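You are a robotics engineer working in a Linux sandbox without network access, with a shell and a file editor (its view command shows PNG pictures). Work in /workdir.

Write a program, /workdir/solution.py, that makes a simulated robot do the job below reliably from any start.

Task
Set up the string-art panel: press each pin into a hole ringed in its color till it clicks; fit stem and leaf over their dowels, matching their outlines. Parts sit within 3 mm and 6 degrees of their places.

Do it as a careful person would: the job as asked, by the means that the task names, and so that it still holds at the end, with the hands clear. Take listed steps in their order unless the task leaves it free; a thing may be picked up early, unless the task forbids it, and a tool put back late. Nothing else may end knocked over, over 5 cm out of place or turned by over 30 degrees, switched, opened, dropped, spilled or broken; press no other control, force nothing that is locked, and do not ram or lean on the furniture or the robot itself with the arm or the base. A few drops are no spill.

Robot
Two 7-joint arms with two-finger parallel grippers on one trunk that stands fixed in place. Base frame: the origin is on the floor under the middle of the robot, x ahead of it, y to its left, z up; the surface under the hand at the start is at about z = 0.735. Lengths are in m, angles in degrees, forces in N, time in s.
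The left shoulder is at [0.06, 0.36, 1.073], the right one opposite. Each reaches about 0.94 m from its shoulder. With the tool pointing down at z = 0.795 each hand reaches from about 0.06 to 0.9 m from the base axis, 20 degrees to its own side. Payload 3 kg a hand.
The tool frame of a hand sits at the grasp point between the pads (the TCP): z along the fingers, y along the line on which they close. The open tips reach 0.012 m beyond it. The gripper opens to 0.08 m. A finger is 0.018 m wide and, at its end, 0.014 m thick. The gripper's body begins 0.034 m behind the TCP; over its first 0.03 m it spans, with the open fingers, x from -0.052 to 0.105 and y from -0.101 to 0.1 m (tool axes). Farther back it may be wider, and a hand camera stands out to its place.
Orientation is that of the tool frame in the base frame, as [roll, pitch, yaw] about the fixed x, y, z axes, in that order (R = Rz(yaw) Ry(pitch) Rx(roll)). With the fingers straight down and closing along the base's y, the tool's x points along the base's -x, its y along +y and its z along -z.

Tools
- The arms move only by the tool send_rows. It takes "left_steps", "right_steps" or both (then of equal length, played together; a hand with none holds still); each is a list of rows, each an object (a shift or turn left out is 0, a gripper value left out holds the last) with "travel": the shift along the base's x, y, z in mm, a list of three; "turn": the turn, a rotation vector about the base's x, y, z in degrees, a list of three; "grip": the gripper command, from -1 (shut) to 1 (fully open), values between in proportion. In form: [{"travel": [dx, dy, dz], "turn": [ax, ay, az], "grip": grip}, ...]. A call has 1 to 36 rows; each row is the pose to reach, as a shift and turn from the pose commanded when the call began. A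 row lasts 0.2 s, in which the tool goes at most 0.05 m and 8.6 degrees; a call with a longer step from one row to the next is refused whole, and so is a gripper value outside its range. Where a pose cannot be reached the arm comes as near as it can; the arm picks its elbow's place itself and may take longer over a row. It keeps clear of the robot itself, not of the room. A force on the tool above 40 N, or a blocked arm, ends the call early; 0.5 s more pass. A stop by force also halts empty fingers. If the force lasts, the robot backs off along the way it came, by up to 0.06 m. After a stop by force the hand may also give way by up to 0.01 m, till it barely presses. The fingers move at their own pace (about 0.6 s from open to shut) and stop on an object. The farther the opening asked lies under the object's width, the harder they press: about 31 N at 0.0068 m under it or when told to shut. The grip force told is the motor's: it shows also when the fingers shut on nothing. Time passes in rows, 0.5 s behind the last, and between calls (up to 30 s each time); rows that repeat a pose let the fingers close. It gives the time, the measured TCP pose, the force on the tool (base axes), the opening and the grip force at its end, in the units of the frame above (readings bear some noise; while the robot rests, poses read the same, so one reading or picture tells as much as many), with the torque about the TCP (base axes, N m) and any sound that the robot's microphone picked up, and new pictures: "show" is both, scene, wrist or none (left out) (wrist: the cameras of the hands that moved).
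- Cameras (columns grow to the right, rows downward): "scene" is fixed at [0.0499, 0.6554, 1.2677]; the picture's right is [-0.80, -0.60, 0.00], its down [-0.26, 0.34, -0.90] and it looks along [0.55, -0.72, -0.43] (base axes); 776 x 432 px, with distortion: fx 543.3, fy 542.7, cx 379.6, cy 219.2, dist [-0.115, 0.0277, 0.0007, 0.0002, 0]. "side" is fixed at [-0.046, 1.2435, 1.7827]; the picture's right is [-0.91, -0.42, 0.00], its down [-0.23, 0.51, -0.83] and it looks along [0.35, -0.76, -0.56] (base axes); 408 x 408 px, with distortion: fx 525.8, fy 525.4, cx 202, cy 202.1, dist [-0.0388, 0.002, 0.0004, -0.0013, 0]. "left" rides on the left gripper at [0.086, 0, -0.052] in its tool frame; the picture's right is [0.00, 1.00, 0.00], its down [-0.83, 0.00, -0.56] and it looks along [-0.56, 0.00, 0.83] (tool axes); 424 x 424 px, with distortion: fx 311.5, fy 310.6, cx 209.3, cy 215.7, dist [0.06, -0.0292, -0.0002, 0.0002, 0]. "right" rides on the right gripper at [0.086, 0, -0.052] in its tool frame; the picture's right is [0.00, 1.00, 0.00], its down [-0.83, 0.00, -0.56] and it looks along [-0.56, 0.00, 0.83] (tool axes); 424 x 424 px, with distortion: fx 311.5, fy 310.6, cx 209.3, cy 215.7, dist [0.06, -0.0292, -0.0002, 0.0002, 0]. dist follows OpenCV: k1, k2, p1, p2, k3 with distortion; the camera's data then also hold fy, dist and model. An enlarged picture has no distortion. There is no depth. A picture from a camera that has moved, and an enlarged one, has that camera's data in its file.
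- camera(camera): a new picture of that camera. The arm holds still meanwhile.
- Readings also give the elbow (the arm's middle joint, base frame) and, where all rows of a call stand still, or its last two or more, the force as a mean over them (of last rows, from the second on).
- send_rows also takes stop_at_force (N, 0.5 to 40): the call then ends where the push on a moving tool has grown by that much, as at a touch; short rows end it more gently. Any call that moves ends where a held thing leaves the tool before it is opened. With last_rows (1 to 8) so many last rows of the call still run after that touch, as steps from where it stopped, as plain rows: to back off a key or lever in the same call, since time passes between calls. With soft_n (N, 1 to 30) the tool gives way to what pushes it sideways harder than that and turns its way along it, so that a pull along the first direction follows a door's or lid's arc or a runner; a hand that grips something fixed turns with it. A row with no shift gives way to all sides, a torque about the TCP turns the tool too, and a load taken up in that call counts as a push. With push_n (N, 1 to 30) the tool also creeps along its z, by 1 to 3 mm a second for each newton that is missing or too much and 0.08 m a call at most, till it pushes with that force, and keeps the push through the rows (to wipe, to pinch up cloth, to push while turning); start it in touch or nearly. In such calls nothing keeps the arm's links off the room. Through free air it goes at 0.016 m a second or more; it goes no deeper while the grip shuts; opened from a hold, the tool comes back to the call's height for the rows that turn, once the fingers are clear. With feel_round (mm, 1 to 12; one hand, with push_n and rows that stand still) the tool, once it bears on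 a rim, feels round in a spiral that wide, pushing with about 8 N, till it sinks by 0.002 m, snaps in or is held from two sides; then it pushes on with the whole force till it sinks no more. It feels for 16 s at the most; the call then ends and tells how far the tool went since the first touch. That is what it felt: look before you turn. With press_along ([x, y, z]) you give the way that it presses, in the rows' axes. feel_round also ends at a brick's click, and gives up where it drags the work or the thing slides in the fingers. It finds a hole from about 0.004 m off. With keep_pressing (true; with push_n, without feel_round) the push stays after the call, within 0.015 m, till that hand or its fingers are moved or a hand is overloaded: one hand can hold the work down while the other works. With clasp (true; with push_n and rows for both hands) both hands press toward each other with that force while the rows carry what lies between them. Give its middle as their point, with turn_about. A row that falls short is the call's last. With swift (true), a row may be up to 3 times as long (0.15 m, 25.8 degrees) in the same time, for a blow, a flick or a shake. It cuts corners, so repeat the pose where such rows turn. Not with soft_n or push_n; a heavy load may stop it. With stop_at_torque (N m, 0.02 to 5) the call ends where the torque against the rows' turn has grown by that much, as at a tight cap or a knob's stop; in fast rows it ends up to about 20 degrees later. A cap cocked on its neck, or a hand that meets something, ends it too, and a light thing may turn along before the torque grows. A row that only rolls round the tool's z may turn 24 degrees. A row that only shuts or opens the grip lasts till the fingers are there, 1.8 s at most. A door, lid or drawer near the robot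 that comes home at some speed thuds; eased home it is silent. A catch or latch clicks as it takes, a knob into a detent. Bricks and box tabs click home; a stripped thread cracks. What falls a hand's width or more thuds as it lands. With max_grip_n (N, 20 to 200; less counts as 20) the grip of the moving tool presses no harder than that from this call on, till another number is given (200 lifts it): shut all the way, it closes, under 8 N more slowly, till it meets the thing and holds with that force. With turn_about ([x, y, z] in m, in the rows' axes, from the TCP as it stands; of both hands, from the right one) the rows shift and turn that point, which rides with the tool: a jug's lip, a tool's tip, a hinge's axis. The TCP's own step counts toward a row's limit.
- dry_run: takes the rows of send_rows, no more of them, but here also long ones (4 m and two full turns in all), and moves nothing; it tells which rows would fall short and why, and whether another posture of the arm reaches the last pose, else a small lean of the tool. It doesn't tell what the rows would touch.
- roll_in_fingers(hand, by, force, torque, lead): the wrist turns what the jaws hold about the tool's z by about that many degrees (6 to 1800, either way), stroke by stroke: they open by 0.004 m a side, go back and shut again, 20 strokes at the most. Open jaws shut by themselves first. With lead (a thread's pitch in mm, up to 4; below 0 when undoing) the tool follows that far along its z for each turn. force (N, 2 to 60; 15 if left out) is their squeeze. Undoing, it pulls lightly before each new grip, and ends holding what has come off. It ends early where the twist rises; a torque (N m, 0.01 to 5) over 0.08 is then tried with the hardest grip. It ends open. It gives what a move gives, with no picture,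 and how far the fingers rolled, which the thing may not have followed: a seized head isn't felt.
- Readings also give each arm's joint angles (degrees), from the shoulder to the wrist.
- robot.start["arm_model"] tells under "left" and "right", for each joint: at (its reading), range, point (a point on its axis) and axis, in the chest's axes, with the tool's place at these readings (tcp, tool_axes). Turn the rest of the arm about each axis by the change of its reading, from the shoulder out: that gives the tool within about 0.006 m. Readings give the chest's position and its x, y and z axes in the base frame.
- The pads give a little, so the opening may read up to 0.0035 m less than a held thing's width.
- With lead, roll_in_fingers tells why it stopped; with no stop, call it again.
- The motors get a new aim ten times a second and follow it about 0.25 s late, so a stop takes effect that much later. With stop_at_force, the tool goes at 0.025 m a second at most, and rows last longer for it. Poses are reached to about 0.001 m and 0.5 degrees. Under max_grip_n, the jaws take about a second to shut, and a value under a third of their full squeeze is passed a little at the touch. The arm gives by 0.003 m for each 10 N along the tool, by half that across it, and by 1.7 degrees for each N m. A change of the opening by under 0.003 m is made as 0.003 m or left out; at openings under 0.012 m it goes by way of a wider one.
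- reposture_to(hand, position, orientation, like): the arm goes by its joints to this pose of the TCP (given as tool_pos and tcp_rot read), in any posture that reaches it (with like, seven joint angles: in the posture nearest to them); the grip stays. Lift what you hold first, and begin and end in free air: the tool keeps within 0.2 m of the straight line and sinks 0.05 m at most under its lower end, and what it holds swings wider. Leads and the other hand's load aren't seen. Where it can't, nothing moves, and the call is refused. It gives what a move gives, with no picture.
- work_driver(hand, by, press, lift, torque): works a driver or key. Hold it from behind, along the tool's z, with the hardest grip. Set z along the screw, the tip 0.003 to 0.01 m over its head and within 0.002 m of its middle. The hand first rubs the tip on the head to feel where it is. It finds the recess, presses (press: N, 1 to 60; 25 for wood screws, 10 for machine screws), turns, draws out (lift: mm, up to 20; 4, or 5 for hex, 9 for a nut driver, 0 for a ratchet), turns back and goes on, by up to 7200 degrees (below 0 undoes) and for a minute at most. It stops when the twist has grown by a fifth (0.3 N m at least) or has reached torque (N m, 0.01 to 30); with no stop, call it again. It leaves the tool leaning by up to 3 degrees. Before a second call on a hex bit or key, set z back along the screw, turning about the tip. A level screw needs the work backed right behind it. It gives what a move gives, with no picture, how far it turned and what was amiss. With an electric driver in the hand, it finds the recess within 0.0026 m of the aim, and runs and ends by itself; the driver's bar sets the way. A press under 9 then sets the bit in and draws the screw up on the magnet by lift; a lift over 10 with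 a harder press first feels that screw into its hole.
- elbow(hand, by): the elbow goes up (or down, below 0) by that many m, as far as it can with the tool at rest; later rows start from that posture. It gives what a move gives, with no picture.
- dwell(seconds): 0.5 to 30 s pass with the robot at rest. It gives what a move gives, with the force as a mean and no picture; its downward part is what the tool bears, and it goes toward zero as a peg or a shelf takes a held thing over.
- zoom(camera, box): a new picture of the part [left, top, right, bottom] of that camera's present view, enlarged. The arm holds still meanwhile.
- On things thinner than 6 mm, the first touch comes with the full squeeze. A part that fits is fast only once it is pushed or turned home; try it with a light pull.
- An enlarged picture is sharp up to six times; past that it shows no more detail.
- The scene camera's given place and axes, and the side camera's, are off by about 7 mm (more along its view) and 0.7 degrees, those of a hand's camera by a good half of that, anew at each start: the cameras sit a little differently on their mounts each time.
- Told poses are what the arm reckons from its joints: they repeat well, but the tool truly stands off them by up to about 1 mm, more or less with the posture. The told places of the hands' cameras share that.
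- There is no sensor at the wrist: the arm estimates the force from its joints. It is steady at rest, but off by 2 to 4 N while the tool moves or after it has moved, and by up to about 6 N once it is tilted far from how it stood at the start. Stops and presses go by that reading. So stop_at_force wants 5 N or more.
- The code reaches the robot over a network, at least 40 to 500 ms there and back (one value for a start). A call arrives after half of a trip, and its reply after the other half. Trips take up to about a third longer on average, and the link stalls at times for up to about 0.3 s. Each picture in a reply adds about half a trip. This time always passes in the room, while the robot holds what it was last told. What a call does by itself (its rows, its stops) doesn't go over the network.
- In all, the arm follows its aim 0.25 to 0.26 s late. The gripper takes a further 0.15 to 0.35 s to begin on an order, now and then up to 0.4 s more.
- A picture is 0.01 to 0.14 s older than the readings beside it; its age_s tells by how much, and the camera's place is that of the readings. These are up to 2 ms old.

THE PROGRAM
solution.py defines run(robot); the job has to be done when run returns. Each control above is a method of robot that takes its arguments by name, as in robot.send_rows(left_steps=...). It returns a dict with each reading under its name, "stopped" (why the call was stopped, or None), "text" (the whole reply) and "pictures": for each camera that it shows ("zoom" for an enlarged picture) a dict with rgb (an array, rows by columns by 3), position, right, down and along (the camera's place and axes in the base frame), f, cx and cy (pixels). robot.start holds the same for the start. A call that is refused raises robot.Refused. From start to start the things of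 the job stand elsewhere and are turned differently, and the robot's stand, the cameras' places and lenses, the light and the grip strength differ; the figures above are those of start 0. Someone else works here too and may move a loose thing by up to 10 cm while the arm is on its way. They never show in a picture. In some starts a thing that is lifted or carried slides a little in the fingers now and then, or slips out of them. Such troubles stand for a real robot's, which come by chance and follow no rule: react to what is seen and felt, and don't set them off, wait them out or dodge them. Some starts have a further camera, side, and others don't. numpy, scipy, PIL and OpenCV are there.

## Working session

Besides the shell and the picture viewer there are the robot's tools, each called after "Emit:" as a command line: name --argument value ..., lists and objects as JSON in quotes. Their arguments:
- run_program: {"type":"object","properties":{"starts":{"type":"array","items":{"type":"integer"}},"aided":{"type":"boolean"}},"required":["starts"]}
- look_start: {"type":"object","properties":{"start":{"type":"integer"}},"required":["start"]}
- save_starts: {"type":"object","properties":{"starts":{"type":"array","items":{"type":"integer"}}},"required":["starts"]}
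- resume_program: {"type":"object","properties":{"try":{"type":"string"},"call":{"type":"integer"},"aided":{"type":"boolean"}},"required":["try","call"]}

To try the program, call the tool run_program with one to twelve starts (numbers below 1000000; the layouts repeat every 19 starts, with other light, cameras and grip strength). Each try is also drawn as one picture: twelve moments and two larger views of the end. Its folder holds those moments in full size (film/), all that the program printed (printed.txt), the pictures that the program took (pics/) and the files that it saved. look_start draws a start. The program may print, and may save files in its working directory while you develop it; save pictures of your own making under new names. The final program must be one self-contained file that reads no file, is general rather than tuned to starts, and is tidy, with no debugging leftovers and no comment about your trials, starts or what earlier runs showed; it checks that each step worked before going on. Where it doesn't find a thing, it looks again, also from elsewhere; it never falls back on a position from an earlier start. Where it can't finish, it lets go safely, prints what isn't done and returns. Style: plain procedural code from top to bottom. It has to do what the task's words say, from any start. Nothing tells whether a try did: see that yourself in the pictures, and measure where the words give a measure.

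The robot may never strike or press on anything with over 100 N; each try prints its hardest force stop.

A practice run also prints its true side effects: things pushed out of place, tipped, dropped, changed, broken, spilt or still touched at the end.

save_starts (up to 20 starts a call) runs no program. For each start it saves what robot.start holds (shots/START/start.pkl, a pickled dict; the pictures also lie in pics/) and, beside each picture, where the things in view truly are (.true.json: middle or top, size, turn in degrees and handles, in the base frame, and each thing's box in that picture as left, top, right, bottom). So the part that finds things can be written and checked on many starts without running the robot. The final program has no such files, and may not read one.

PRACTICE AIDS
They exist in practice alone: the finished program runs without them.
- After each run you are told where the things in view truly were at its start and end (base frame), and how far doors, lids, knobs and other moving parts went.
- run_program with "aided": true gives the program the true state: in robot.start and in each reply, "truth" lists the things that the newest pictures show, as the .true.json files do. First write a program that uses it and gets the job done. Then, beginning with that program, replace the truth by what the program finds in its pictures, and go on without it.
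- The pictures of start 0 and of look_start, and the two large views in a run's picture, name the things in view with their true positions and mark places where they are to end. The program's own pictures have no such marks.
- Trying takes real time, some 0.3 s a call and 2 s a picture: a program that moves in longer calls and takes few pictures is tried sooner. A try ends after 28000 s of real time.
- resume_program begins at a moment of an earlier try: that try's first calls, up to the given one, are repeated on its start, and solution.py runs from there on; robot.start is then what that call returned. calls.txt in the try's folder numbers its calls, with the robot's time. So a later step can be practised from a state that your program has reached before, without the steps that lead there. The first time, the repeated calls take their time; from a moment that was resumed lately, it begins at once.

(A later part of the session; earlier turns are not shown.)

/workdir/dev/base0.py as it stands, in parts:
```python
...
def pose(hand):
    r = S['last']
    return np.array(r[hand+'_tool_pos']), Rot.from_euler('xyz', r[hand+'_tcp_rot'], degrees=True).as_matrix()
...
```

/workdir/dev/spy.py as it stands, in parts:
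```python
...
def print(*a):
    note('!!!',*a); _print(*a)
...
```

```bash
cd /workdir && cat > dev/ev.sh <<'EOF'
#!/bin/bash
# ev.sh run [from to]: events of a run
grep -n "!!!\|thud\|left the tool\|blocked\|its limit\|real time" /workdir/runs/$1/notes.txt | sed "s/place_all\///; s/handle\///; s/'hardest press of base, trunk or arm so far': '[0-9]* N',\? \?//; s/'stops so far': [0-9]*//; s/ F \[.* q \[[-0-9, ]*\]//; s/{}//; s/stopped in row/row/; s/; the commanded pose.*//; s/'stopped': //; s/Setback: //" | cut -c1-170 | sed -n "${2:-1},${3:-200}p"
EOF
chmod +x dev/ev.sh; grep -h "real time" runs/011*/notes.txt; dev/ev.sh 011_start19 1 22
```

```text
real time 1353.4980301856995
real time 1867.4657139778137
real time 1142.8081381320953
real time 1362.3183615207672
236:213 399.1 insert_pin/travel R 2 [0.5927, -0.0663, 0.8069] [49.8, -0.3, 0.2] {'row 2 (right hand): the held thing left the tool
237:!!! the right hand fell short (row 2 (right hand): the held thing left the tool
326:!!! the orange pin did not click
340:!!! no white part lies near [0.61 0.06]
450:!!! the right hand fell short (None)
493:424 805.9 insert_pin R 2 [0.5924, -0.1109, 0.7992] [49.9, -0.4, 0.2] {'row 2 (right hand): the force on the tool passed its limit at 40 N (the readings are from after
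494:!!! the right hand fell short (row 2 (right hand): the force on the tool passed its limit at 40 N (the readings are from after the stop)
501:431 820.0 inspect/hover/make_way/park/travel R 13 [0.4698, -0.4062, 1.034] [79.3, 1.0, -0.2] {'row 13 (right hand): the arm was blocked (forearm on something outside)
502:!!! the right hand fell short (row 13 (right hand): the arm was blocked (forearm on something outside)
569:!!! no white part lies near [ 0.34 -0.3 ]
584:!!! no white part lies near [0.57 0.06]
595:!!! no white part lies near [0.56 0.06]
600:!!! no white part lies near [0.56 0.21]
606:!!! the left hand fell short (None)
618:!!! the fingers met something beside the orange part (row 2 (right hand): the force on the tool changed by as much as was asked
629:!!! the fingers met something beside the orange part (row 2 (right hand): the force on the tool changed by as much as was asked
637:!!! the left hand fell short (None)
641:!!! the left hand fell short (None)
653:!!! the fingers met something beside the orange part (row 2 (right hand): the force on the tool changed by as much as was asked
661:!!! the left hand fell short (None)
671:!!! no white part lies near [0.65 0.13]
677:!!! no white part lies near [0.58 0.21]
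```

```bash
cd /workdir && cat > dev/n.sh <<'EOF'
#!/bin/bash
# n.sh run from to [width] : compact notes between line numbers (Q=1 keeps joints)
q='s/ q \[[-0-9, ]*\]//'; [ -n "$Q" ] && q='s/ F \[[-0-9., ]*\] w [0-9.]* [0-9.]*//'
sed -n "$2,$3p" /workdir/runs/$1/notes.txt | sed "s/place_all\///; s/handle\///; s/'hardest press of base, trunk or arm so far': '[0-9]* N',\? \?//; s/'stops so far': [0-9]*//; $q; s/{}//; s/stopped in row/row/; s/the force on the tool changed by as much as was asked/force/; s/; the commanded pose.*//; s/, / /g; s/insert_pin/ins/; s/set_opening/grip/; s/'stopped': //" | cut -c1-${4:-170}
EOF
dev/n.sh 011_start19 212 240; echo; dev/n.sh 011_start19 306 326; echo; Q=1 dev/n.sh 011_start19 444 450; echo;  dev/n.sh 011_start19 486 494; Q=1 dev/n.sh 011_start19 495 503;  Q=1 dev/n.sh 011_start19 601 606; dev/n.sh 011_start19 607 618
```

```text
191 349.6 pick/grip R 2 [0.4625 -0.0452 0.9003] [40.0 23.9 0.2] F [1.3 -0.4 0.2] w 0.0261 0.1 
192 353.0 pick/travel R 13 [0.4153 -0.0729 0.827] [110.4 -0.1 0.1] F [0.9 0.3 0.8] w 0.0261 0.1 
193 354.3 pick/travel R 3 [0.4157 -0.0729 0.7793] [110.4 -0.1 -0.0] F [-0.2 1.0 1.4] w 0.0261 0.1 
194 pick/look zoom right [136 158 310 332]
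   fit white [414.8 -72.8 742.5] ax [0.342 -0.928 -0.15] d [-0.4 -0.1 -0.0] m 0.89 s 1.00
195 356.9 pick R 3 [0.4148 -0.0729 0.75] [110.3 -0.1 -0.0] F [2.0 -0.1 1.5] w 0.0261 0.0 
196 358.4 pick/grip R 2 [0.4148 -0.0729 0.75] [110.3 -0.1 -0.0] F [2.0 -0.1 1.4] w 0.0129 32.7 
197 360.6 pick/rise R 7 [0.415 -0.073 0.8272] [110.3 -0.1 -0.0] F [0.6 -0.9 -0.1] w 0.0129 33.5 
198 361.7 pick/rise R 2 [0.415 -0.0731 0.8248] [110.3 -0.1 -0.0] F [1.4 -0.8 1.9] w 0.0129 33.1 
199 363.8 regrasp/travel R 7 [0.5378 -0.0494 0.9244] [90.1 -4.9 0.4] F [-1.5 0.0 0.0] w 0.0129 32.7 
200 366.9 regrasp R 12 [0.538 -0.0496 0.9246] [89.8 -86.5 0.2] F [0.0 0.9 0.2] w 0.0129 33.2 
201 370.0 regrasp L 11 [0.5375 -0.0022 0.8987] [-90.0 -90.0 0.0] F [-2.1 -0.2 -0.5] w 0.0238 0.1 
202 regrasp/in_hand/in_hand/look zoom right [147 226 301 380]
   held white [-0.3 -0.4 7.1] ax [0.989 0.002 0.148] d [-0.2 -0.4 -0.3] m 0.69 s 0.00
203 380.4 regrasp L 4 [0.5377 -0.038 0.8987] [-89.9 -90.0 -0.0] F [0.2 -1.6 -0.4] w 0.0238 0.1 
204 382.0 regrasp/grip L 2 [0.5379 -0.0378 0.8987] [-89.9 -90.0 -0.0] F [1.1 -2.5 -0.3] w 0.0046 33.3 
205 383.3 regrasp/grip R 2 [0.5377 -0.0497 0.9247] [89.8 -86.4 0.2] F [-0.5 2.5 -1.0] w 0.0238 0.0 
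206 386.4 regrasp R 12 [0.5378 -0.0426 0.9281] [89.7 -5.2 0.2] F [0.8 -1.7 0.2] w 0.0238 0.0 
207 388.3 regrasp/grip R 2 [0.5378 -0.0429 0.9282] [89.7 -5.2 0.1] F [-0.3 -1.0 -0.1] w 0.0132 32.9 
208 389.9 regrasp/grip L 2 [0.5379 -0.0378 0.8987] [-89.9 -90.0 -0.0] F [0.2 -1.1 1.3] w 0.0238 0.1 
209 393.0 regrasp L 12 [0.4591 0.4002 0.9798] [-89.9 -89.9 -0.0] F [-1.3 -0.4 -1.1] w 0.0238 0.0 
210 395.5 ins/over_the_panel/hover/travel R 9 [0.5964 -0.0405 0.9599] [60.2 24.1 0.3] F [0.9 -1.0 1.9] w 0.0132 33.0 
211 ins/over_the_panel/look zoom right [0 0 424 424]
212 397.9 ins/travel R 6 [0.5931 -0.0667 0.8248] [49.8 -0.4 0.2] F [-0.1 1.2 0.9] w 0.0132 32.8 
213 399.1 ins/travel R 2 [0.5927 -0.0663 0.8069] [49.8 -0.3 0.2] F [-0.3 -0.6 1.5] w 0.0 26.0 {'row 2 (right hand): the held thing left the tool
!!! Setback: the right hand fell short (row 2 (right hand): the held thing left the tool
214 400.2 recover/rise R 2 [0.5928 -0.0667 0.8253] [49.8 -0.3 0.2] F [0.2 -0.5 -0.3] w 0.0 26.0 
215 403.3 inspect/hover/travel R 7 [0.4838 0.0433 0.8983] [40.0 24.0 0.2] F [0.2 0.3 0.7] w 0.0 25.7 
216 inspect/look zoom right [141 85 293 237]

270 525.8 regrasp/grip R 2 [0.5372 -0.0447 0.9292] [90.0 -5.1 0.0] F [-1.2 1.1 0.1] w 0.0132 33.2 
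271 527.3 regrasp/grip L 2 [0.537 -0.0391 0.8988] [-89.8 -90.0 -0.0] F [-1.0 -1.4 -0.8] w 0.0238 0.0 
272 530.4 regrasp L 12 [0.4587 0.4009 0.9799] [-89.8 -90.0 -0.0] F [-1.7 -1.5 -0.7] w 0.0238 0.2 
273 533.0 ins/over_the_panel/hover/travel R 9 [0.5961 -0.0411 0.9605] [60.0 23.7 0.1] F [-0.3 1.0 0.7] w 0.0132 33.8 
274 ins/over_the_panel/look zoom right [0 0 424 424]
275 535.6 ins/travel R 7 [0.5895 -0.1121 0.8255] [50.0 0.0 0.4] F [0.3 -1.3 1.0] w 0.0132 33.4 
276 536.7 ins/travel R 2 [0.5894 -0.1118 0.8078] [50.0 0.0 0.4] F [1.5 1.1 0.5] w 0.0132 33.3 
277 ins/look zoom right [178 196 264 282]
278 ins/in_hand/in_hand/look zoom right [153 240 293 380]
   held orange [-0.0 -0.3 4.5] ax [-0.001 0.008 1.0] d [-0.2 -0.4 0.7] m 0.87 s 0.00
279 539.8 ins R 2 [0.589 -0.1115 0.7868] [50.0 0.0 0.4] F [0.2 -1.0 -0.1] w 0.0132 32.8 
280 542.0 ins/lower_in R 8 [0.5896 -0.1113 0.7806] [50.0 0.1 0.4] F [1.4 -0.5 3.5] w 0.0132 32.7 {"row 7 (right hand): force
281 543.3 ins/press_pin/grip R 2 [0.5895 -0.1113 0.7806] [50.0 0.1 0.4] F [1.2 -0.2 3.2] w 0.0211 0.1 
282 544.4 ins/press_pin R 2 [0.5887 -0.1116 0.7974] [50.0 0.0 0.4] F [-0.1 0.8 0.2] w 0.0211 0.0 
283 545.9 ins/press_pin/grip R 2 [0.5886 -0.1116 0.7972] [50.0 0.1 0.4] F [-0.3 0.8 0.3] w 0.0 25.4 
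284 548.1 ins/press_pin R 7 [0.5909 -0.1109 0.7911] [49.9 -0.3 -0.0] F [-2.1 0.2 17.7] w 0.0 25.4 
285 549.2 ins/press_pin R 2 [0.5911 -0.1105 0.7908] [49.9 -0.3 -0.0] F [-2.8 -0.2 21.4] w 0.0 25.4 
286 550.3 ins/press_pin R 2 [0.5913 -0.1103 0.7905] [49.9 -0.4 -0.0] F [-4.7 -1.3 25.8] w 0.0 25.4 
287 551.6 ins/press_pin R 3 [0.5913 -0.1102 0.7905] [49.9 -0.4 0.1] F [-6.6 -2.9 34.3] w 0.0 25.0 
288 553.4 ins/press_pin R 5 [0.5893 -0.1115 0.8056] [50.0 0.0 -0.1] F [0.9 1.8 -0.9] w 0.0 25.8 
!!! Setback: the orange pin did not click

381 729.5 ins/over_the_panel/hover/travel R 8 [0.5924 -0.0381 0.9607] [60.2 24.2 -0.0] q [44 33 -13 86 -4 83 -26] 
382 ins/over_the_panel/look zoom right [0 0 424 424]
383 732.1 ins/travel R 7 [0.5894 -0.1116 0.8255] [49.9 0.2 -0.7] q [37 29 -11 119 11 34 -32] 
384 733.2 ins/travel R 2 [0.5899 -0.1119 0.8104] [49.9 0.1 -0.8] q [36 31 -11 119 12 32 -33] 
385 734.3 ins/travel R 2 [0.59 -0.111 0.8103] [49.8 0.0 -0.6] q [36 31 -11 118 11 32 -33] 
386 735.5 ins/travel R 2 [0.5898 -0.1109 0.81] [50.3 -0.0 -0.7] q [36 31 -10 119 11 32 -33] 
!!! Setback: the right hand fell short (None)

418 799.0 ins/over_the_panel/hover/travel R 9 [0.5925 -0.0389 0.9601] [60.2 24.2 -0.0] F [-0.5 0.6 -0.1] w 0.0129 33.1 
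419 ins/over_the_panel/look zoom right [0 0 424 424]
420 801.6 ins/travel R 7 [0.5897 -0.1128 0.8247] [50.1 -0.2 0.1] F [0.9 0.9 0.4] w 0.0129 32.8 
421 802.8 ins/travel R 2 [0.5898 -0.1118 0.808] [50.1 -0.2 0.1] F [0.6 0.6 3.5] w 0.0132 33.2 
422 ins/look zoom right [177 196 263 282]
423 ins/in_hand/in_hand/look zoom right [153 240 293 380]
   held orange [-0.4 -0.3 3.5] ax [-0.0 0.003 1.0] d [-0.4 -0.3 -0.4] m 0.85 s 0.00
424 805.9 ins R 2 [0.5924 -0.1109 0.7992] [49.9 -0.4 0.2] F [-0.2 0.2 3.7] w 0.0139 32.7 {'row 2 (right hand): the force on the tool passed its limit at 40 N (the reading
!!! Setback: the right hand fell short (row 2 (right hand): the force on the tool passed its limit at 40 N (the readings are from after the stop)
425 807.0 recover/rise R 2 [0.5924 -0.1099 0.8248] [50.0 -0.5 0.2] q [36 29 -10 119 10 32 -31] {'1 the hardest at 40 N'}
426 809.6 recover/put_down/travel R 9 [0.4591 -0.2406 0.8254] [35.2 44.9 0.0] q [40 29 -19 120 -2 76 -15] {'1 the hardest at 40 N'}
427 810.9 recover/put_down/travel R 3 [0.4597 -0.2411 0.7904] [35.2 44.8 -0.0] q [40 34 -19 119 0 72 -15] {'1 the hardest at 40 N'}
428 813.4 recover/put_down R 3 [0.4599 -0.2405 0.7577] [35.2 44.8 -0.0] q [39 38 -18 118 1 69 -15] {"row 3 (right hand): force
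429 814.7 recover/put_down/grip R 2 [0.4599 -0.2405 0.7577] [35.2 44.8 -0.0] q [39 38 -18 118 1 69 -15] {'1 the hardest at 40 N'}
430 816.2 recover/put_down/rise R 4 [0.4593 -0.2409 0.825] [35.2 44.8 -0.0] q [40 29 -19 120 -2 75 -15] {'1 the hardest at 40 N'}
431 820.0 inspect/hover/make_way/park/travel R 13 [0.4698 -0.4062 1.034] [79.3 1.0 -0.2] q [34 -26 -39 146 -20 58 -70] {'row 13 (right hand): the arm was blocked (forearm
!!! Setback: the right hand fell short (row 13 (right hand): the arm was blocked (forearm on something outside)
432 823.3 inspect/hover/travel R 10 [0.5111 -0.2065 0.8998] [39.8 24.0 0.3] q [42 16 -21 124 -3 64 -18] {'the right forearm leant on something up to 19 N': '' '2 the hard
497 936.6 inspect/hover/make_way/park/travel R 22 [0.4701 -0.4098 1.0401] [80.0 -0.1 0.1] q [10 -22 -16 146 -7 56 -81] {'2 the hardest at 40 N'}
498 940.4 inspect/hover/travel L 15 [0.3648 0.0022 0.9397] [-35.1 12.1 0.1] q [19 4 30 133 1 55 13] {'2 the hardest at 40 N'}
499 943.7 inspect/hover/travel L 15 [0.28 -0.3521 0.9028] [13.7 22.7 -0.0] q [51 52 26 71 3 64 80] {'2 the hardest at 40 N'}
500 944.6 inspect/hover/travel L 3 [0.2805 -0.3517 0.9029] [13.7 22.7 0.1] q [51 52 26 71 3 64 80] {'2 the hardest at 40 N'}
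501 945.5 inspect/hover/travel L 3 [0.2804 -0.3517 0.9028] [13.7 22.7 0.1] q [51 52 26 71 3 64 80] {'2 the hardest at 40 N'}
!!! Setback: the left hand fell short (None)
502 949.3 inspect/hover/make_way/park/travel L 14 [0.37 0.0241 0.9417] [-37.8 11.5 0.1] F [-0.8 -1.7 0.4] w 0.0238 0.1 {'2 the hardest at 40 N'}
503 952.9 inspect/hover/make_way/park/travel L 14 [0.4604 0.3999 0.9796] [-89.9 0.1 0.1] F [-0.4 -4.2 1.5] w 0.0238 0.1 {'2 the hardest at 40 N'}
504 957.8 inspect/hover/travel R 21 [0.5237 0.1681 0.8978] [20.2 24.0 -0.1] F [1.2 -0.7 0.4] w 0.0 25.3 {'2 the hardest at 40 N'}
505 inspect/look zoom right [140 85 292 237]
   fit orange [477.8 142.0 742.5] ax [-0.806 0.573 -0.147] d [-0.1 -0.2 -0.0] m 0.89 s 1.00
506 960.0 pick/grip R 2 [0.5239 0.1679 0.898] [20.2 23.9 -0.2] F [1.3 -0.7 0.4] w 0.037 0.2 {'2 the hardest at 40 N'}
507 963.8 pick/travel R 15 [0.4728 0.1444 0.8249] [104.8 0.2 -0.3] F [1.2 0.0 1.5] w 0.037 0.2 {'2 the hardest at 40 N'}
508 965.1 pick/travel R 3 [0.4731 0.1449 0.7776] [104.7 0.2 -0.3] F [-0.4 -1.8 1.7] w 0.037 0.0 {'2 the hardest at 40 N'}
509 pick/look zoom right [144 190 310 356]
   fit orange [477.8 142.4 742.7] ax [-0.807 0.57 -0.152] d [0.0 0.4 0.2] m 0.62 s 1.00
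510 967.2 pick R 3 [0.4741 0.1448 0.7674] [104.7 0.2 -0.4] F [1.2 0.2 3.2] w 0.037 0.1 {"row 2 (right hand): force
!!! Setback: the fingers met something beside the orange part (row 2 (right hand): force
```

```bash
cd /workdir && sed -i "s/s\/'stopped': \/\/\"/s\/'stopped': \/\/; s\/{\\\\?'[0-9]* the hardest at [0-9]* N'}\\\\?\/\/\"/" dev/n.sh && cat > dev/st.py <<'EOF'
# slips and presses of runs
import re,sys,ast
for run in sys.argv[1:]:
    print('==',run); w={'L':0,'R':0}; g={'L':0,'R':0}; t0={}; grips=0; held=0; presses=[]; cur=[]
    for i,l in enumerate(open(f'/workdir/runs/{run}/notes.txt'),1):
        m=re.match(r'(\d+) ([\d.]+) (\S+) ([LR]) \d+ (\[.*?\]) (\[.*?\]) F (\[.*?\]) w (\S+) (\S+)',l)
        if not m: continue
        n,t,who,h,p,a,F,ww,gg=m.groups(); t=float(t); ww=float(ww); gg=float(gg); who=who.replace('place_all/','').replace('handle/','')
        was=w[h]>0.002 and g[h]>8; now=ww>0.002 and gg>8
        if now and not was: t0[h]=(t,who,int(n)); grips+=1
        if was and not now:
            held+=t-t0[h][0]
            if ww<0.002: print(' slip line',i,'t',t,who,h,p,'after %.1fs'%(t-t0[h][0]),int(n)-t0[h][2],'calls from',t0[h][1],'thud' in l)
        w[h],g[h]=ww,gg
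        if who.endswith('press_pin') or who.endswith('lower_in'):
            cur.append('%d%s'%(ast.literal_eval(F)[2],'*' if 'snap' in l else ''))
        elif 'press_pin' not in who and cur: presses.append(' '.join(cur)); cur=[]
    print(' grips',grips,'held %.0fs'%held,'presses',presses)
EOF
python3 dev/st.py 010_start13 011_start19 011_start20 011_start26 011_start29
```

```text
== 010_start13
 grips 39 held 627s presses []
== 011_start19
 slip line 236 t 399.1 insert_pin/travel R [0.5927, -0.0663, 0.8069] after 10.8s 6 calls from regrasp/set_opening False
 slip line 1115 t 1711.9 recover/put_down/travel R [0.4718, -0.2409, 0.7886] after 48.8s 30 calls from pick/set_opening False
 grips 38 held 797s presses ['-3 -1 11 10* -2', '6 0 11* -1', '7 -2 11* -1', '-1 0 13 19 22 26* -1', '0 9 0 -1 1 -1', '3 0 17 21 25 34 0', '0 0 12 15* -1', '2 1 9* 0', '0 7', '1 8', '1 8', '2 9', '1 1']
== 011_start20
 slip line 212 t 388.3 regrasp/travel R [0.4999, -0.0512, 0.9242] after 5.2s 2 calls from pick/set_opening True
 grips 75 held 1337s presses ['2 0 20 25 30 0 0', '6 0 18 18* 0', '0 0 18 19* 0', '2 0 17 21 27 36 -1', '0 9 -1 -1 9 0', '0 1 16 22 1* -1', '-1 6 0 -1 18 23 27 36 -2', '2', '0 9']
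== 011_start26
 grips 38 held 693s presses ['-2 0 15 20 16* 0', '1 9 0 0 20 27 30 1 0', '1 0 7* -1', '6 1 1 0 0', '5 0 8* -1', '-1 -1 13 17* 0', '1 0 10 12* 0', '0 7 0 0 18 25 30 2 -2', '0 0 10 11* -1', '1 0 13 13* -1', '0', '0']
== 011_start29
 slip line 51 t 88.2 regrasp/travel R [0.6384, -0.0504, 0.9252] after 4.5s 2 calls from pick/set_opening True
 slip line 257 t 379.7 insert_pin/over_the_panel/hover/travel R [0.672, -0.0742, 0.9421] after 8.6s 4 calls from regrasp/set_opening True
 slip line 529 t 751.9 recover/put_down R [0.5146, -0.0387, 0.7598] after 28.3s 21 calls from regrasp/set_opening False
 slip line 560 t 778.8 put_down/travel R [0.7137, -0.1023, 0.8262] after 3.3s 2 calls from pick/set_opening False
 grips 59 held 890s presses ['1 0 14 18 20 29 0', '0 2 1 14 18 22 29 0', '1 0 12 15 18 28 0', '0 0 15 18 22 29 0', '0 0 16 20 23 35 -1']
```

```bash
cd /workdir && dev/n.sh 011_start29 1 600 | grep "lower_in\|press_pin R\|did not click" | head -24; echo; dev/n.sh 011_start20 1 900 | grep "lower_in\|press_pin R\|did not click" | sed -n '1,8p;19,32p'
```

```text
82 144.5 ins/lower_in R 8 [0.641 -0.2154 0.78] [49.9 -0.1 0.1] F [0.3 1.1 1.5] w 0.0132 31.8 {"row 7 (right hand): force
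84 146.7 ins/press_pin R 2 [0.6404 -0.2169 0.798] [50.0 -0.1 0.1] F [0.2 1.0 0.4] w 0.0211 0.3 
86 150.1 ins/press_pin R 7 [0.6423 -0.2162 0.7918] [50.0 -0.4 0.3] F [-2.2 1.1 14.2] w 0.0 24.6 
87 151.1 ins/press_pin R 2 [0.6421 -0.2158 0.7912] [50.0 -0.5 0.4] F [-2.3 1.0 18.3] w 0.0 24.6 
88 152.1 ins/press_pin R 2 [0.6422 -0.2158 0.7909] [50.0 -0.5 0.4] F [-2.6 1.0 20.1] w 0.0 24.7 
89 153.3 ins/press_pin R 3 [0.6428 -0.2158 0.7904] [49.9 -0.5 0.4] F [-6.4 -0.1 29.4] w 0.0 24.9 
90 154.9 ins/press_pin R 5 [0.6399 -0.2168 0.8069] [50.0 -0.1 0.1] F [-0.3 1.3 0.5] w 0.0 24.4 
!!! Setback: the orange pin did not click
193 319.3 ins/lower_in R 8 [0.6746 -0.2009 0.7833] [50.0 0.1 0.3] F [0.3 1.0 -0.1] w 0.0129 32.0 {"row 6 (right hand): force
194 329.1 ins/lower_in R 4 [0.6705 -0.2021 0.7744] [49.9 0.2 0.3] F [-0.4 1.7 2.1] w 0.0132 32.5 {'row 4 (right hand): it sank and bears again or is held from two sides
196 331.3 ins/press_pin R 2 [0.6708 -0.2025 0.7972] [49.9 0.2 0.3] F [0.4 0.3 1.9] w 0.0211 0.0 
198 334.7 ins/press_pin R 7 [0.6747 -0.2013 0.7903] [49.8 -0.2 -0.0] F [-4.9 -2.7 14.1] w 0.0 24.6 
199 335.7 ins/press_pin R 2 [0.6756 -0.2013 0.7903] [49.8 -0.2 -0.0] F [-6.2 -3.1 18.0] w 0.0 25.1 
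200 336.7 ins/press_pin R 2 [0.6757 -0.2012 0.7902] [49.8 -0.2 -0.0] F [-7.7 -3.8 22.2] w 0.0 24.7 
201 337.9 ins/press_pin R 3 [0.6757 -0.2012 0.7901] [49.8 -0.3 0.1] F [-8.4 -4.2 29.4] w 0.0 24.7 
202 339.5 ins/press_pin R 5 [0.6737 -0.201 0.8065] [49.9 -0.2 -0.1] F [-0.7 0.4 -0.1] w 0.0 24.8 
!!! Setback: the white pin did not click
295 495.3 ins/lower_in R 8 [0.6928 -0.1192 0.7767] [50.0 0.1 0.1] F [0.5 1.9 1.8] w 0.0132 31.8 {"row 8 (right hand): force
297 497.5 ins/press_pin R 2 [0.6924 -0.1192 0.7971] [50.0 0.1 0.1] F [0.8 1.5 0.0] w 0.0211 0.1 
299 500.9 ins/press_pin R 7 [0.6943 -0.1186 0.7912] [50.0 -0.1 0.2] F [-2.0 1.3 12.7] w 0.0 24.5 
300 501.9 ins/press_pin R 2 [0.6941 -0.1182 0.7907] [50.0 -0.2 0.3] F [-1.5 1.3 15.5] w 0.0 24.5 
301 502.9 ins/press_pin R 2 [0.6943 -0.1181 0.7905] [50.0 -0.2 0.3] F [-2.9 1.6 18.6] w 0.0 24.7 
302 504.1 ins/press_pin R 3 [0.6945 -0.1178 0.7904] [50.0 -0.2 0.3] F [-7.7 0.2 28.4] w 0.0 24.5 
303 505.7 ins/press_pin R 5 [0.6922 -0.1195 0.8064] [50.0 0.1 0.1] F [-0.8 0.7 0.0] w 0.0 24.4 

71 155.1 ins/lower_in R 8 [0.4463 -0.1386 0.7794] [50.0 0.2 0.6] F [0.5 0.5 2.7] w 0.013 37.7 {"row 7 (right hand): force
73 158.0 ins/press_pin R 2 [0.4443 -0.1402 0.7955] [50.0 0.2 0.5] F [0.6 -0.9 0.3] w 0.0211 0.0 
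75 162.2 ins/press_pin R 7 [0.4469 -0.1387 0.79] [50.0 0.0 -0.0] F [-2.4 -2.2 20.4] w 0.0 29.1 
76 163.5 ins/press_pin R 2 [0.4468 -0.1388 0.7897] [50.0 0.0 -0.0] F [-4.6 -3.4 25.0] w 0.0 29.5 
77 164.9 ins/press_pin R 2 [0.4468 -0.1389 0.7896] [50.0 0.0 -0.0] F [-5.8 -4.2 30.6] w 0.0 29.6 
78 166.4 ins/press_pin R 3 [0.4469 -0.1385 0.7896] [50.0 0.1 -0.0] F [-0.3 -0.7 0.5] w 0.0 0.1 {'row 3 (right hand): the force on the tool passed its limit at 42 N (the r
79 167.9 ins/press_pin R 3 [0.4457 -0.1395 0.8048] [49.9 -0.0 -0.0] F [0.1 -0.3 -0.6] w 0.0 0.2 
!!! Setback: the white pin did not click
171 350.4 ins/lower_in R 8 [0.5338 -0.1053 0.7788] [49.9 0.1 0.8] F [0.0 -0.1 2.1] w 0.013 38.3 {"row 7 (right hand): force
173 353.6 ins/press_pin R 2 [0.5331 -0.1065 0.7963] [49.9 0.0 0.8] F [-0.1 0.1 0.5] w 0.0211 0.0 
175 357.7 ins/press_pin R 7 [0.5354 -0.1044 0.7903] [49.9 -0.8 -0.1] F [-2.3 -0.9 17.5] w 0.0 30.0 
176 359.1 ins/press_pin R 2 [0.5355 -0.1044 0.7902] [49.9 -0.8 -0.1] F [-3.6 -1.5 21.9] w 0.0 29.7 
177 360.5 ins/press_pin R 2 [0.5356 -0.1044 0.7901] [49.9 -0.8 -0.1] F [-5.6 -2.4 27.0] w 0.0 29.8 
178 362.1 ins/press_pin R 3 [0.5356 -0.1044 0.79] [49.8 -0.9 -0.1] F [-9.0 -4.4 36.4] w 0.0 29.1 
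179 364.0 ins/press_pin R 5 [0.5333 -0.1061 0.8052] [49.9 -0.5 -0.2] F [1.0 1.6 -1.4] w 0.0 29.2 
!!! Setback: the orange pin did not click
293 598.1 ins/lower_in R 8 [0.5354 -0.1043 0.783] [50.0 -3.4 0.5] F [1.1 -0.7 0.5] w 0.0136 37.7 {"row 3 (right hand): force
294 615.6 ins/lower_in R 4 [0.5361 -0.1073 0.7781] [51.0 -3.4 0.5] F [1.0 1.2 9.7] w 0.0136 37.9 {'the right tool went since the first touch': [0.0001 -0.0035 -0.0028] 
296 619.2 ins/press_pin R 2 [0.5347 -0.1079 0.7923] [50.0 -3.2 0.4] F [1.6 0.1 -1.1] w 0.0208 0.0 
297 620.5 ins/press_pin R 2 [0.5368 -0.107 0.7959] [50.0 -3.2 0.4] F [-0.2 0.3 -1.7] w 0.0208 0.0 
299 624.9 ins/press_pin R 7 [0.5361 -0.1041 0.7859] [50.0 -0.4 0.3] F [-1.6 -1.3 9.3] w 0.0 29.5 
300 626.6 ins/press_pin R 4 [0.5349 -0.104 0.8051] [50.0 -0.2 0.2] F [0.3 0.6 -0.3] w 0.0 29.5 
```

```bash
cd /workdir && dev/n.sh 011_start19 1 310 220 | grep -A0 "lower_in\|press_pin R\|did not click\|fit .*s 0.00" | sed -n 1,38p | sed 's/ \[[45][09]\.[0-9] [-0-9. ]*\]//'; grep -c heard runs/011_*/notes.txt; grep -oh "'heard': [^,}]*" runs/011_*/notes.txt | sort | uniq -c
```

```text
71 137.3 ins/lower_in R 8 [0.5733 -0.1506 0.7785] F [-0.9 -0.6 -3.5] w 0.0132 33.1 {"row 7 (right hand): force
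--
73 140.0 ins/press_pin R 2 [0.5729 -0.1511 0.798] F [-1.1 0.7 -1.0] w 0.0211 0.0 
--
75 143.6 ins/press_pin R 7 [0.5741 -0.1508 0.7905] F [0.1 -0.5 11.5] w 0.0 25.4 
76 144.8 ins/press_pin R 2 [0.5735 -0.1514 0.7864] F [-0.6 -1.1 10.9] w 0.0 25.3 {'heard': 'snap'}
77 146.3 ins/press_pin R 4 [0.5728 -0.1514 0.8074] F [0.3 0.5 -2.6] w 0.0 25.6 
--
   fit white [572.9 -151.4 767.5] ax [-0.002 -0.008 -1.0] d [-0.3 0.0 0.0] m 0.86 s 0.00
--
108 200.0 ins/lower_in R 8 [0.4857 -0.1129 0.7759] F [-1.1 -1.5 6.0] w 0.0132 33.0 
--
110 202.9 ins/press_pin R 2 [0.4851 -0.1124 0.7968] F [-0.7 -0.3 -0.9] w 0.0211 0.0 
--
112 206.5 ins/press_pin R 7 [0.4866 -0.1123 0.7866] F [-1.7 -1.8 11.2] w 0.0 25.5 {'heard': 'snap'}
113 208.0 ins/press_pin R 4 [0.4859 -0.1128 0.8058] F [-0.2 0.1 -1.5] w 0.0 25.2 
--
   fit orange [486.4 -112.8 768.0] ax [-0.008 -0.016 -1.0] d [-0.2 0.4 0.5] m 0.70 s 0.00
--
143 260.9 ins/lower_in R 8 [0.5063 -0.1513 0.7758] F [-0.5 -0.5 7.5] w 0.0132 33.0 
--
145 263.9 ins/press_pin R 2 [0.506 -0.1504 0.7965] F [0.6 -1.0 -2.4] w 0.0211 0.0 
--
147 267.6 ins/press_pin R 7 [0.5065 -0.1503 0.7865] F [-2.8 -1.5 11.6] w 0.0 25.2 {'heard': 'snap'}
148 269.1 ins/press_pin R 4 [0.5057 -0.1507 0.8053] F [0.7 0.4 -1.6] w 0.0 25.9 
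--
   fit white [506.8 -151.5 768.0] ax [-0.014 -0.003 -1.0] d [0.1 -0.1 0.5] m 0.83 s 0.00
--
178 331.3 ins/lower_in R 8 [0.5395 -0.164 0.7778] F [0.0 -0.5 -1.8] w 0.0132 33.1 {"row 8 (right hand): force
--
180 333.9 ins/press_pin R 2 [0.5401 -0.1639 0.7982] F [0.9 -0.1 -0.2] w 0.0211 0.0 
--
182 337.5 ins/press_pin R 7 [0.5408 -0.1652 0.7911] F [-0.4 -1.0 13.4] w 0.0 25.3 
183 338.6 ins/press_pin R 2 [0.5416 -0.1648 0.7905] F [-2.1 -1.3 19.1] w 0.0 25.6 
184 339.8 ins/press_pin R 2 [0.5419 -0.1647 0.7902] F [-2.2 -1.5 22.1] w 0.0 25.4 
185 341.1 ins/press_pin R 3 [0.5408 -0.1655 0.7864] F [-6.0 -2.6 26.0] w 0.0 25.7 {'heard': 'snap'}
186 342.8 ins/press_pin R 5 [0.5392 -0.166 0.8073] F [1.9 0.7 -1.7] w 0.0 25.4 
--
runs/011_start19/notes.txt:7
runs/011_start20/notes.txt:6
runs/011_start26/notes.txt:8
runs/011_start29/notes.txt:6
     24 'heard': 'snap'
      3 'heard': 'thud'
```

```bash
cd /workdir && ls src dev runs && wc -l src/*.py && cat src/a_head.py src/b_geom.py
```

```text
dev:
base0.py
build.sh
cal0.pkl
cal1.pkl
cal10.pkl
cal11.pkl
cal12.pkl
cal13.pkl
cal14.pkl
cal15.pkl
cal16.pkl
cal17.pkl
cal18.pkl
cal2.pkl
cal3.pkl
cal4.pkl
cal5.pkl
cal6.pkl
cal7.pkl
cal8.pkl
cal9.pkl
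ed.py
ev.sh
fake.py
fk.sh
kin.py
mont.py
n.sh
off.py
show.py
spy.py
st.py
t1.py
t10.py
t11.py
t12.py
t13.py
t14.py
t15.py
t16.py
t17.py
t2.py
t3.py
t4.py
t5.py
t6.py
t7.py
t8.py
t9.py
util.py
x1.py
x2.py

runs:
002_start0
003_start0
004_start0
004_start1
004_start2
004_start3
004_start4
004_start5
004_start6
004_start7
004_start8
004_start9
005_start10
005_start11
005_start12
005_start13
005_start14
005_start15
005_start16
005_start17
005_start18
006_start0
007_start0
008_start13
008_start5
009_start13
010_start13
011_start19
011_start20
011_start26
011_start29

src:
a_head.py
b_geom.py
c_panel.py
d_parts.py
e_room.py
f_motion.py
g_survey.py
h_handle.py
i_place.py
   75 src/a_head.py
  116 src/b_geom.py
  104 src/c_panel.py
  225 src/d_parts.py
  189 src/e_room.py
  173 src/f_motion.py
  132 src/g_survey.py
  128 src/h_handle.py
  183 src/i_place.py
 1325 total
"""Set up the string-art panel: ten pins into their ringed holes, then stem and leaf.

Pins lie on their sides, so the right hand picks each one up by the head, lets the left
hand hold it by the shank, takes the head again from behind and presses it in.
Lengths are in metres; the angles of poses are in radians, those of hands in degrees.
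"""
import functools
import itertools

import cv2
import numpy as np
from scipy import ndimage
from scipy.optimize import least_squares
from scipy.spatial.transform import Rotation

MM = 0.001
UP = np.array([0.0, 0.0, 1.0])

# The hand, in tool axes.
EYE = np.array([0.086, 0.0, -0.052])
GAZE = np.array([-0.562, 0.0, 0.827])
FINGER_TIP = 12 * MM
WIDE_OPEN = 80 * MM
FINGER_HALF_WIDTH, FINGER_THICK = 9.5 * MM, 15 * MM
HAND_BOXES = (([-22, -105, -100], [22, 105, -34]), ([-53, -18, -85], [0, 18, -44]),
              ([20, -14, -90], [98, 14, -45]), ([98, -14, -90], [111, 14, -58]), ([-55, -55, -270], [55, 55, -100]))
SIDE = {"left": 1, "right": -1}
SHOULDER = np.array([0.06, 0.36, 1.073])
WRIST_BACK, WRIST_OFFSET, WRIST_REACH = 0.207, 0.088, (0.25, 0.70)
TUCKED = -10.0

# Where the hands wait, and from where they look over the table: position and (yaw, pitch, roll).
REST = {"left": ([0.46, 0.40, 0.98], [-90, 0, 0]), "right": ([0.47, -0.41, 1.04], [80, 0, 0])}
LOOKOUTS = {hand: [([x, y, 1.03], [0, pitch, 0]) for x, y, pitch in
                   ((0.46, outer, 34), (0.66, outer, 15), (0.66, inner, 15), (0.46, inner, 34))]
            for hand, outer, inner in (("left", 0.195, 0.02), ("right", -0.33, -0.155))}
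VISE = [-90, -90, 0]

# The table, and heights above it.
TABLE_HEIGHT = 0.735
CHART_LOW, CHART_HIGH = np.array([0.15, -0.65]), np.array([1.0, 0.5])
CLUTTER_HEIGHT, POST_HEIGHT, TRAVEL_HEIGHT, HANDOVER_HEIGHT = 0.023, 0.042, 0.09, 0.19
LEAFLET_SLOPE, LEAFLET_HEIGHT = 2.1, 0.28

# The panel, in its own axes: y runs from the pumpkin to the stem.
PANEL_HALF = 105 * MM
PANEL_THICK = 18 * MM
RING_RADIUS = 8 * MM
HOLES = np.array([[76 * np.cos(a), 56 * np.sin(a) - 28, 0] for a in np.radians(np.arange(10) * 36)]) * MM
DOWELS = {"stem": np.array([[0, 54, 0], [-1, 76, 0]]) * MM, "leaf": np.array([[39.5, 65, 0], [60.4, 74.6, 0]]) * MM}
DOWEL_HEIGHT = 10 * MM

# A pin, in its own axes: z runs from the middle of its head to its tip. Rows of (z, radius).
PIN_PROFILE = np.array([[-6.5, 5], [-4.5, 7], [5, 7], [6.5, 5.5], [6.51, 3.2], [12, 3.2], [12.01, 5.5],
                        [14.5, 5.5], [14.51, 3], [25, 3], [26.5, 1.9]]) * MM
PIN_TOP, PIN_COLLAR, PIN_TIP = -6.5 * MM, 14.5 * MM, 26.5 * MM
PIN_DROOP = 9.0
PIN_COLOURS = ("orange", "white")
PIN_SEAT = np.array([0, 0, 4 * MM])
HOLDER_THICK = 20 * MM

# The cutouts' top faces, in their own axes: x runs from one hole to the other.
LEAF_EDGE = [[33.6 * np.sin(a), 33.6 * np.cos(a) - 19.6] for a in np.radians(np.linspace(54.3, -54.3, 9))[:-1]]
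OUTLINES = {"leaf": np.vstack([LEAF_EDGE, -np.array(LEAF_EDGE)]) * MM,
            "stem": np.array([[-20.6, 12.4], [-21.6, -11.6], [-2.9, -8.5], [12.8, -10.2], [24.9, 2.1],
                              [17.3, 11.5], [-0.5, 7.5]]) * MM}
HOLE_OFFSET = {"leaf": 11.6 * MM, "stem": 11.0 * MM}
CUTOUT_THICK = 12 * MM
CUTOUT_BORE = 3.5 * MM
SEARCH_TURNS = np.radians(np.arange(0, 360, 6))

# What has been measured so far in this run.
world = {}


# ---------------------------------------------------------------- geometry

def first_of(options):
    return next((option for option in options if option is not None), None)


def turn(axis, degrees):
    return Rotation.from_euler(axis, degrees, degrees=True).as_matrix()


def unit(vector):
    vector = np.asarray(vector, float)
    return vector / (np.linalg.norm(vector, axis=-1, keepdims=True) + 1e-12)


def heading(angle):
    return np.array([np.cos(angle), np.sin(angle), 0.0])


def placed(points, pose):
    """Points of a level thing whose pose is [x, y, z, yaw]."""
    return np.asarray(points) @ turn("z", np.degrees(pose[3])).T + pose[:3]


def hand_axes(yaw=0.0, pitch=0.0, roll=0.0):
    """Tool axes with the fingers down; pitch raises the camera's side."""
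    return turn("z", yaw) @ np.diag([-1.0, 1.0, -1.0]) @ turn("x", roll) @ turn("y", pitch)


def box_points(low, high, step):
    """Points on the faces of a box."""
    ticks = [np.linspace(a, b, int(np.ceil((b - a) / step)) + 1) for a, b in zip(low, high)]
    points = np.stack(np.meshgrid(*ticks, indexing="ij"), -1).reshape(-1, 3)
    return points[(np.isclose(points, low) | np.isclose(points, high)).any(1)]


# ---------------------------------------------------------------- pictures

def make_view(hand, picture, opening):
    told = np.column_stack([picture["right"], picture["down"], picture["along"]])
    view = {"hand": hand, "rgb": picture["rgb"].astype(np.float32), "f": picture["f"], "opening": opening,
            "centre": np.array([picture["cx"], picture["cy"]]),
            "told": (picture["position"] + UP * world["height_error"][hand], Rotation.from_matrix(told).as_matrix())}
    return corrected(view, world["mount_error"][hand])


def corrected(view, error):
    """The view with its camera moved from the told place by error (a shift and a turn)."""
    eye, axes = view["told"]
    return dict(view, eye=eye + axes @ error[:3], axes=axes @ Rotation.from_rotvec(error[3:6]).as_matrix())


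def in_tool(view):
    """The same view with its camera given in tool axes."""
    return corrected(dict(view, told=world["mount"][view["hand"]]), world["mount_error"][view["hand"]])


def project(view, points):
    local = (points - view["eye"]) @ view["axes"]
    return local[..., :2] / np.maximum(local[..., 2:], 1e-3) * view["f"] + view["centre"]


def ground_points(view, z):
    """Where the ray of each pixel meets a level plane."""
    rows, columns = np.indices(view["rgb"].shape[:2])
    rays = np.dstack([columns - view["centre"][0], rows - view["centre"][1], np.full(rows.shape, view["f"])])
    rays = rays @ view["axes"].T
    return view["eye"] + rays * (z - view["eye"][2]) / np.minimum(rays[..., 2:], -1)


def unhidden(view):
    """Mask of the pixels that the fingers leave free."""
    mask = np.ones(view["rgb"].shape[:2], np.uint8)
    half = view["opening"] / 2
    for low, high in (([-14, -4, -8], [14, 19, 16]), ([-15, -2, -34], [15, 31, -6])):
        corners = box_points(low, high, 100) * MM + [0, half, 0]
        for side in (1, -1):
            pixels = project(in_tool(view), corners * [1, side, 1])
            cv2.fillConvexPoly(mask, cv2.convexHull(np.clip(pixels, -9000, 9000).astype(np.int32)), 0)
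    return mask


def make_grid(low, high, z, cell):
    """Level grid of points; its first index runs along x."""
    xs, ys = (np.arange(a, b + cell / 2, cell) for a, b in zip(low[:2], high[:2]))
    x, y = np.meshgrid(xs, ys, indexing="ij")
    return np.stack([x, y, np.full_like(x, z)], -1)


def sampled(image, pixels):
    pixels = pixels.astype(np.float32)
    return cv2.remap(image, pixels[..., 0], pixels[..., 1], cv2.INTER_LINEAR)


def overhead(views, grid, layer):
    """A layer of the views laid out on the grid, each cell from the steepest view of it."""
    best = np.zeros(grid.shape[:2])
    result = np.zeros(grid.shape[:2] + views[0][layer].shape[2:], np.float32)
    for view in views:
        pixels = project(view, grid)
        steep = unit(view["eye"] - grid)[..., 2] * (sampled(unhidden(view).astype(np.float32), pixels) > 0.99)
        better = steep > best
        result[better] = sampled(view[layer], pixels)[better]
        best = np.maximum(best, steep)
    return result, best > 0


def turned_stencils(paint, reach, cell, angles):
    """paint(x, y) sampled on a square grid, once for each turn of the thing."""
    ticks = np.arange(-round(reach / cell), round(reach / cell) + 1) * cell
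    x, y = np.meshgrid(ticks, ticks, indexing="ij")
    for angle in angles:
        c, s = np.cos(angle), np.sin(angle)
        yield angle, np.asarray(paint(x * c + y * s, y * c - x * s), np.float32)
```

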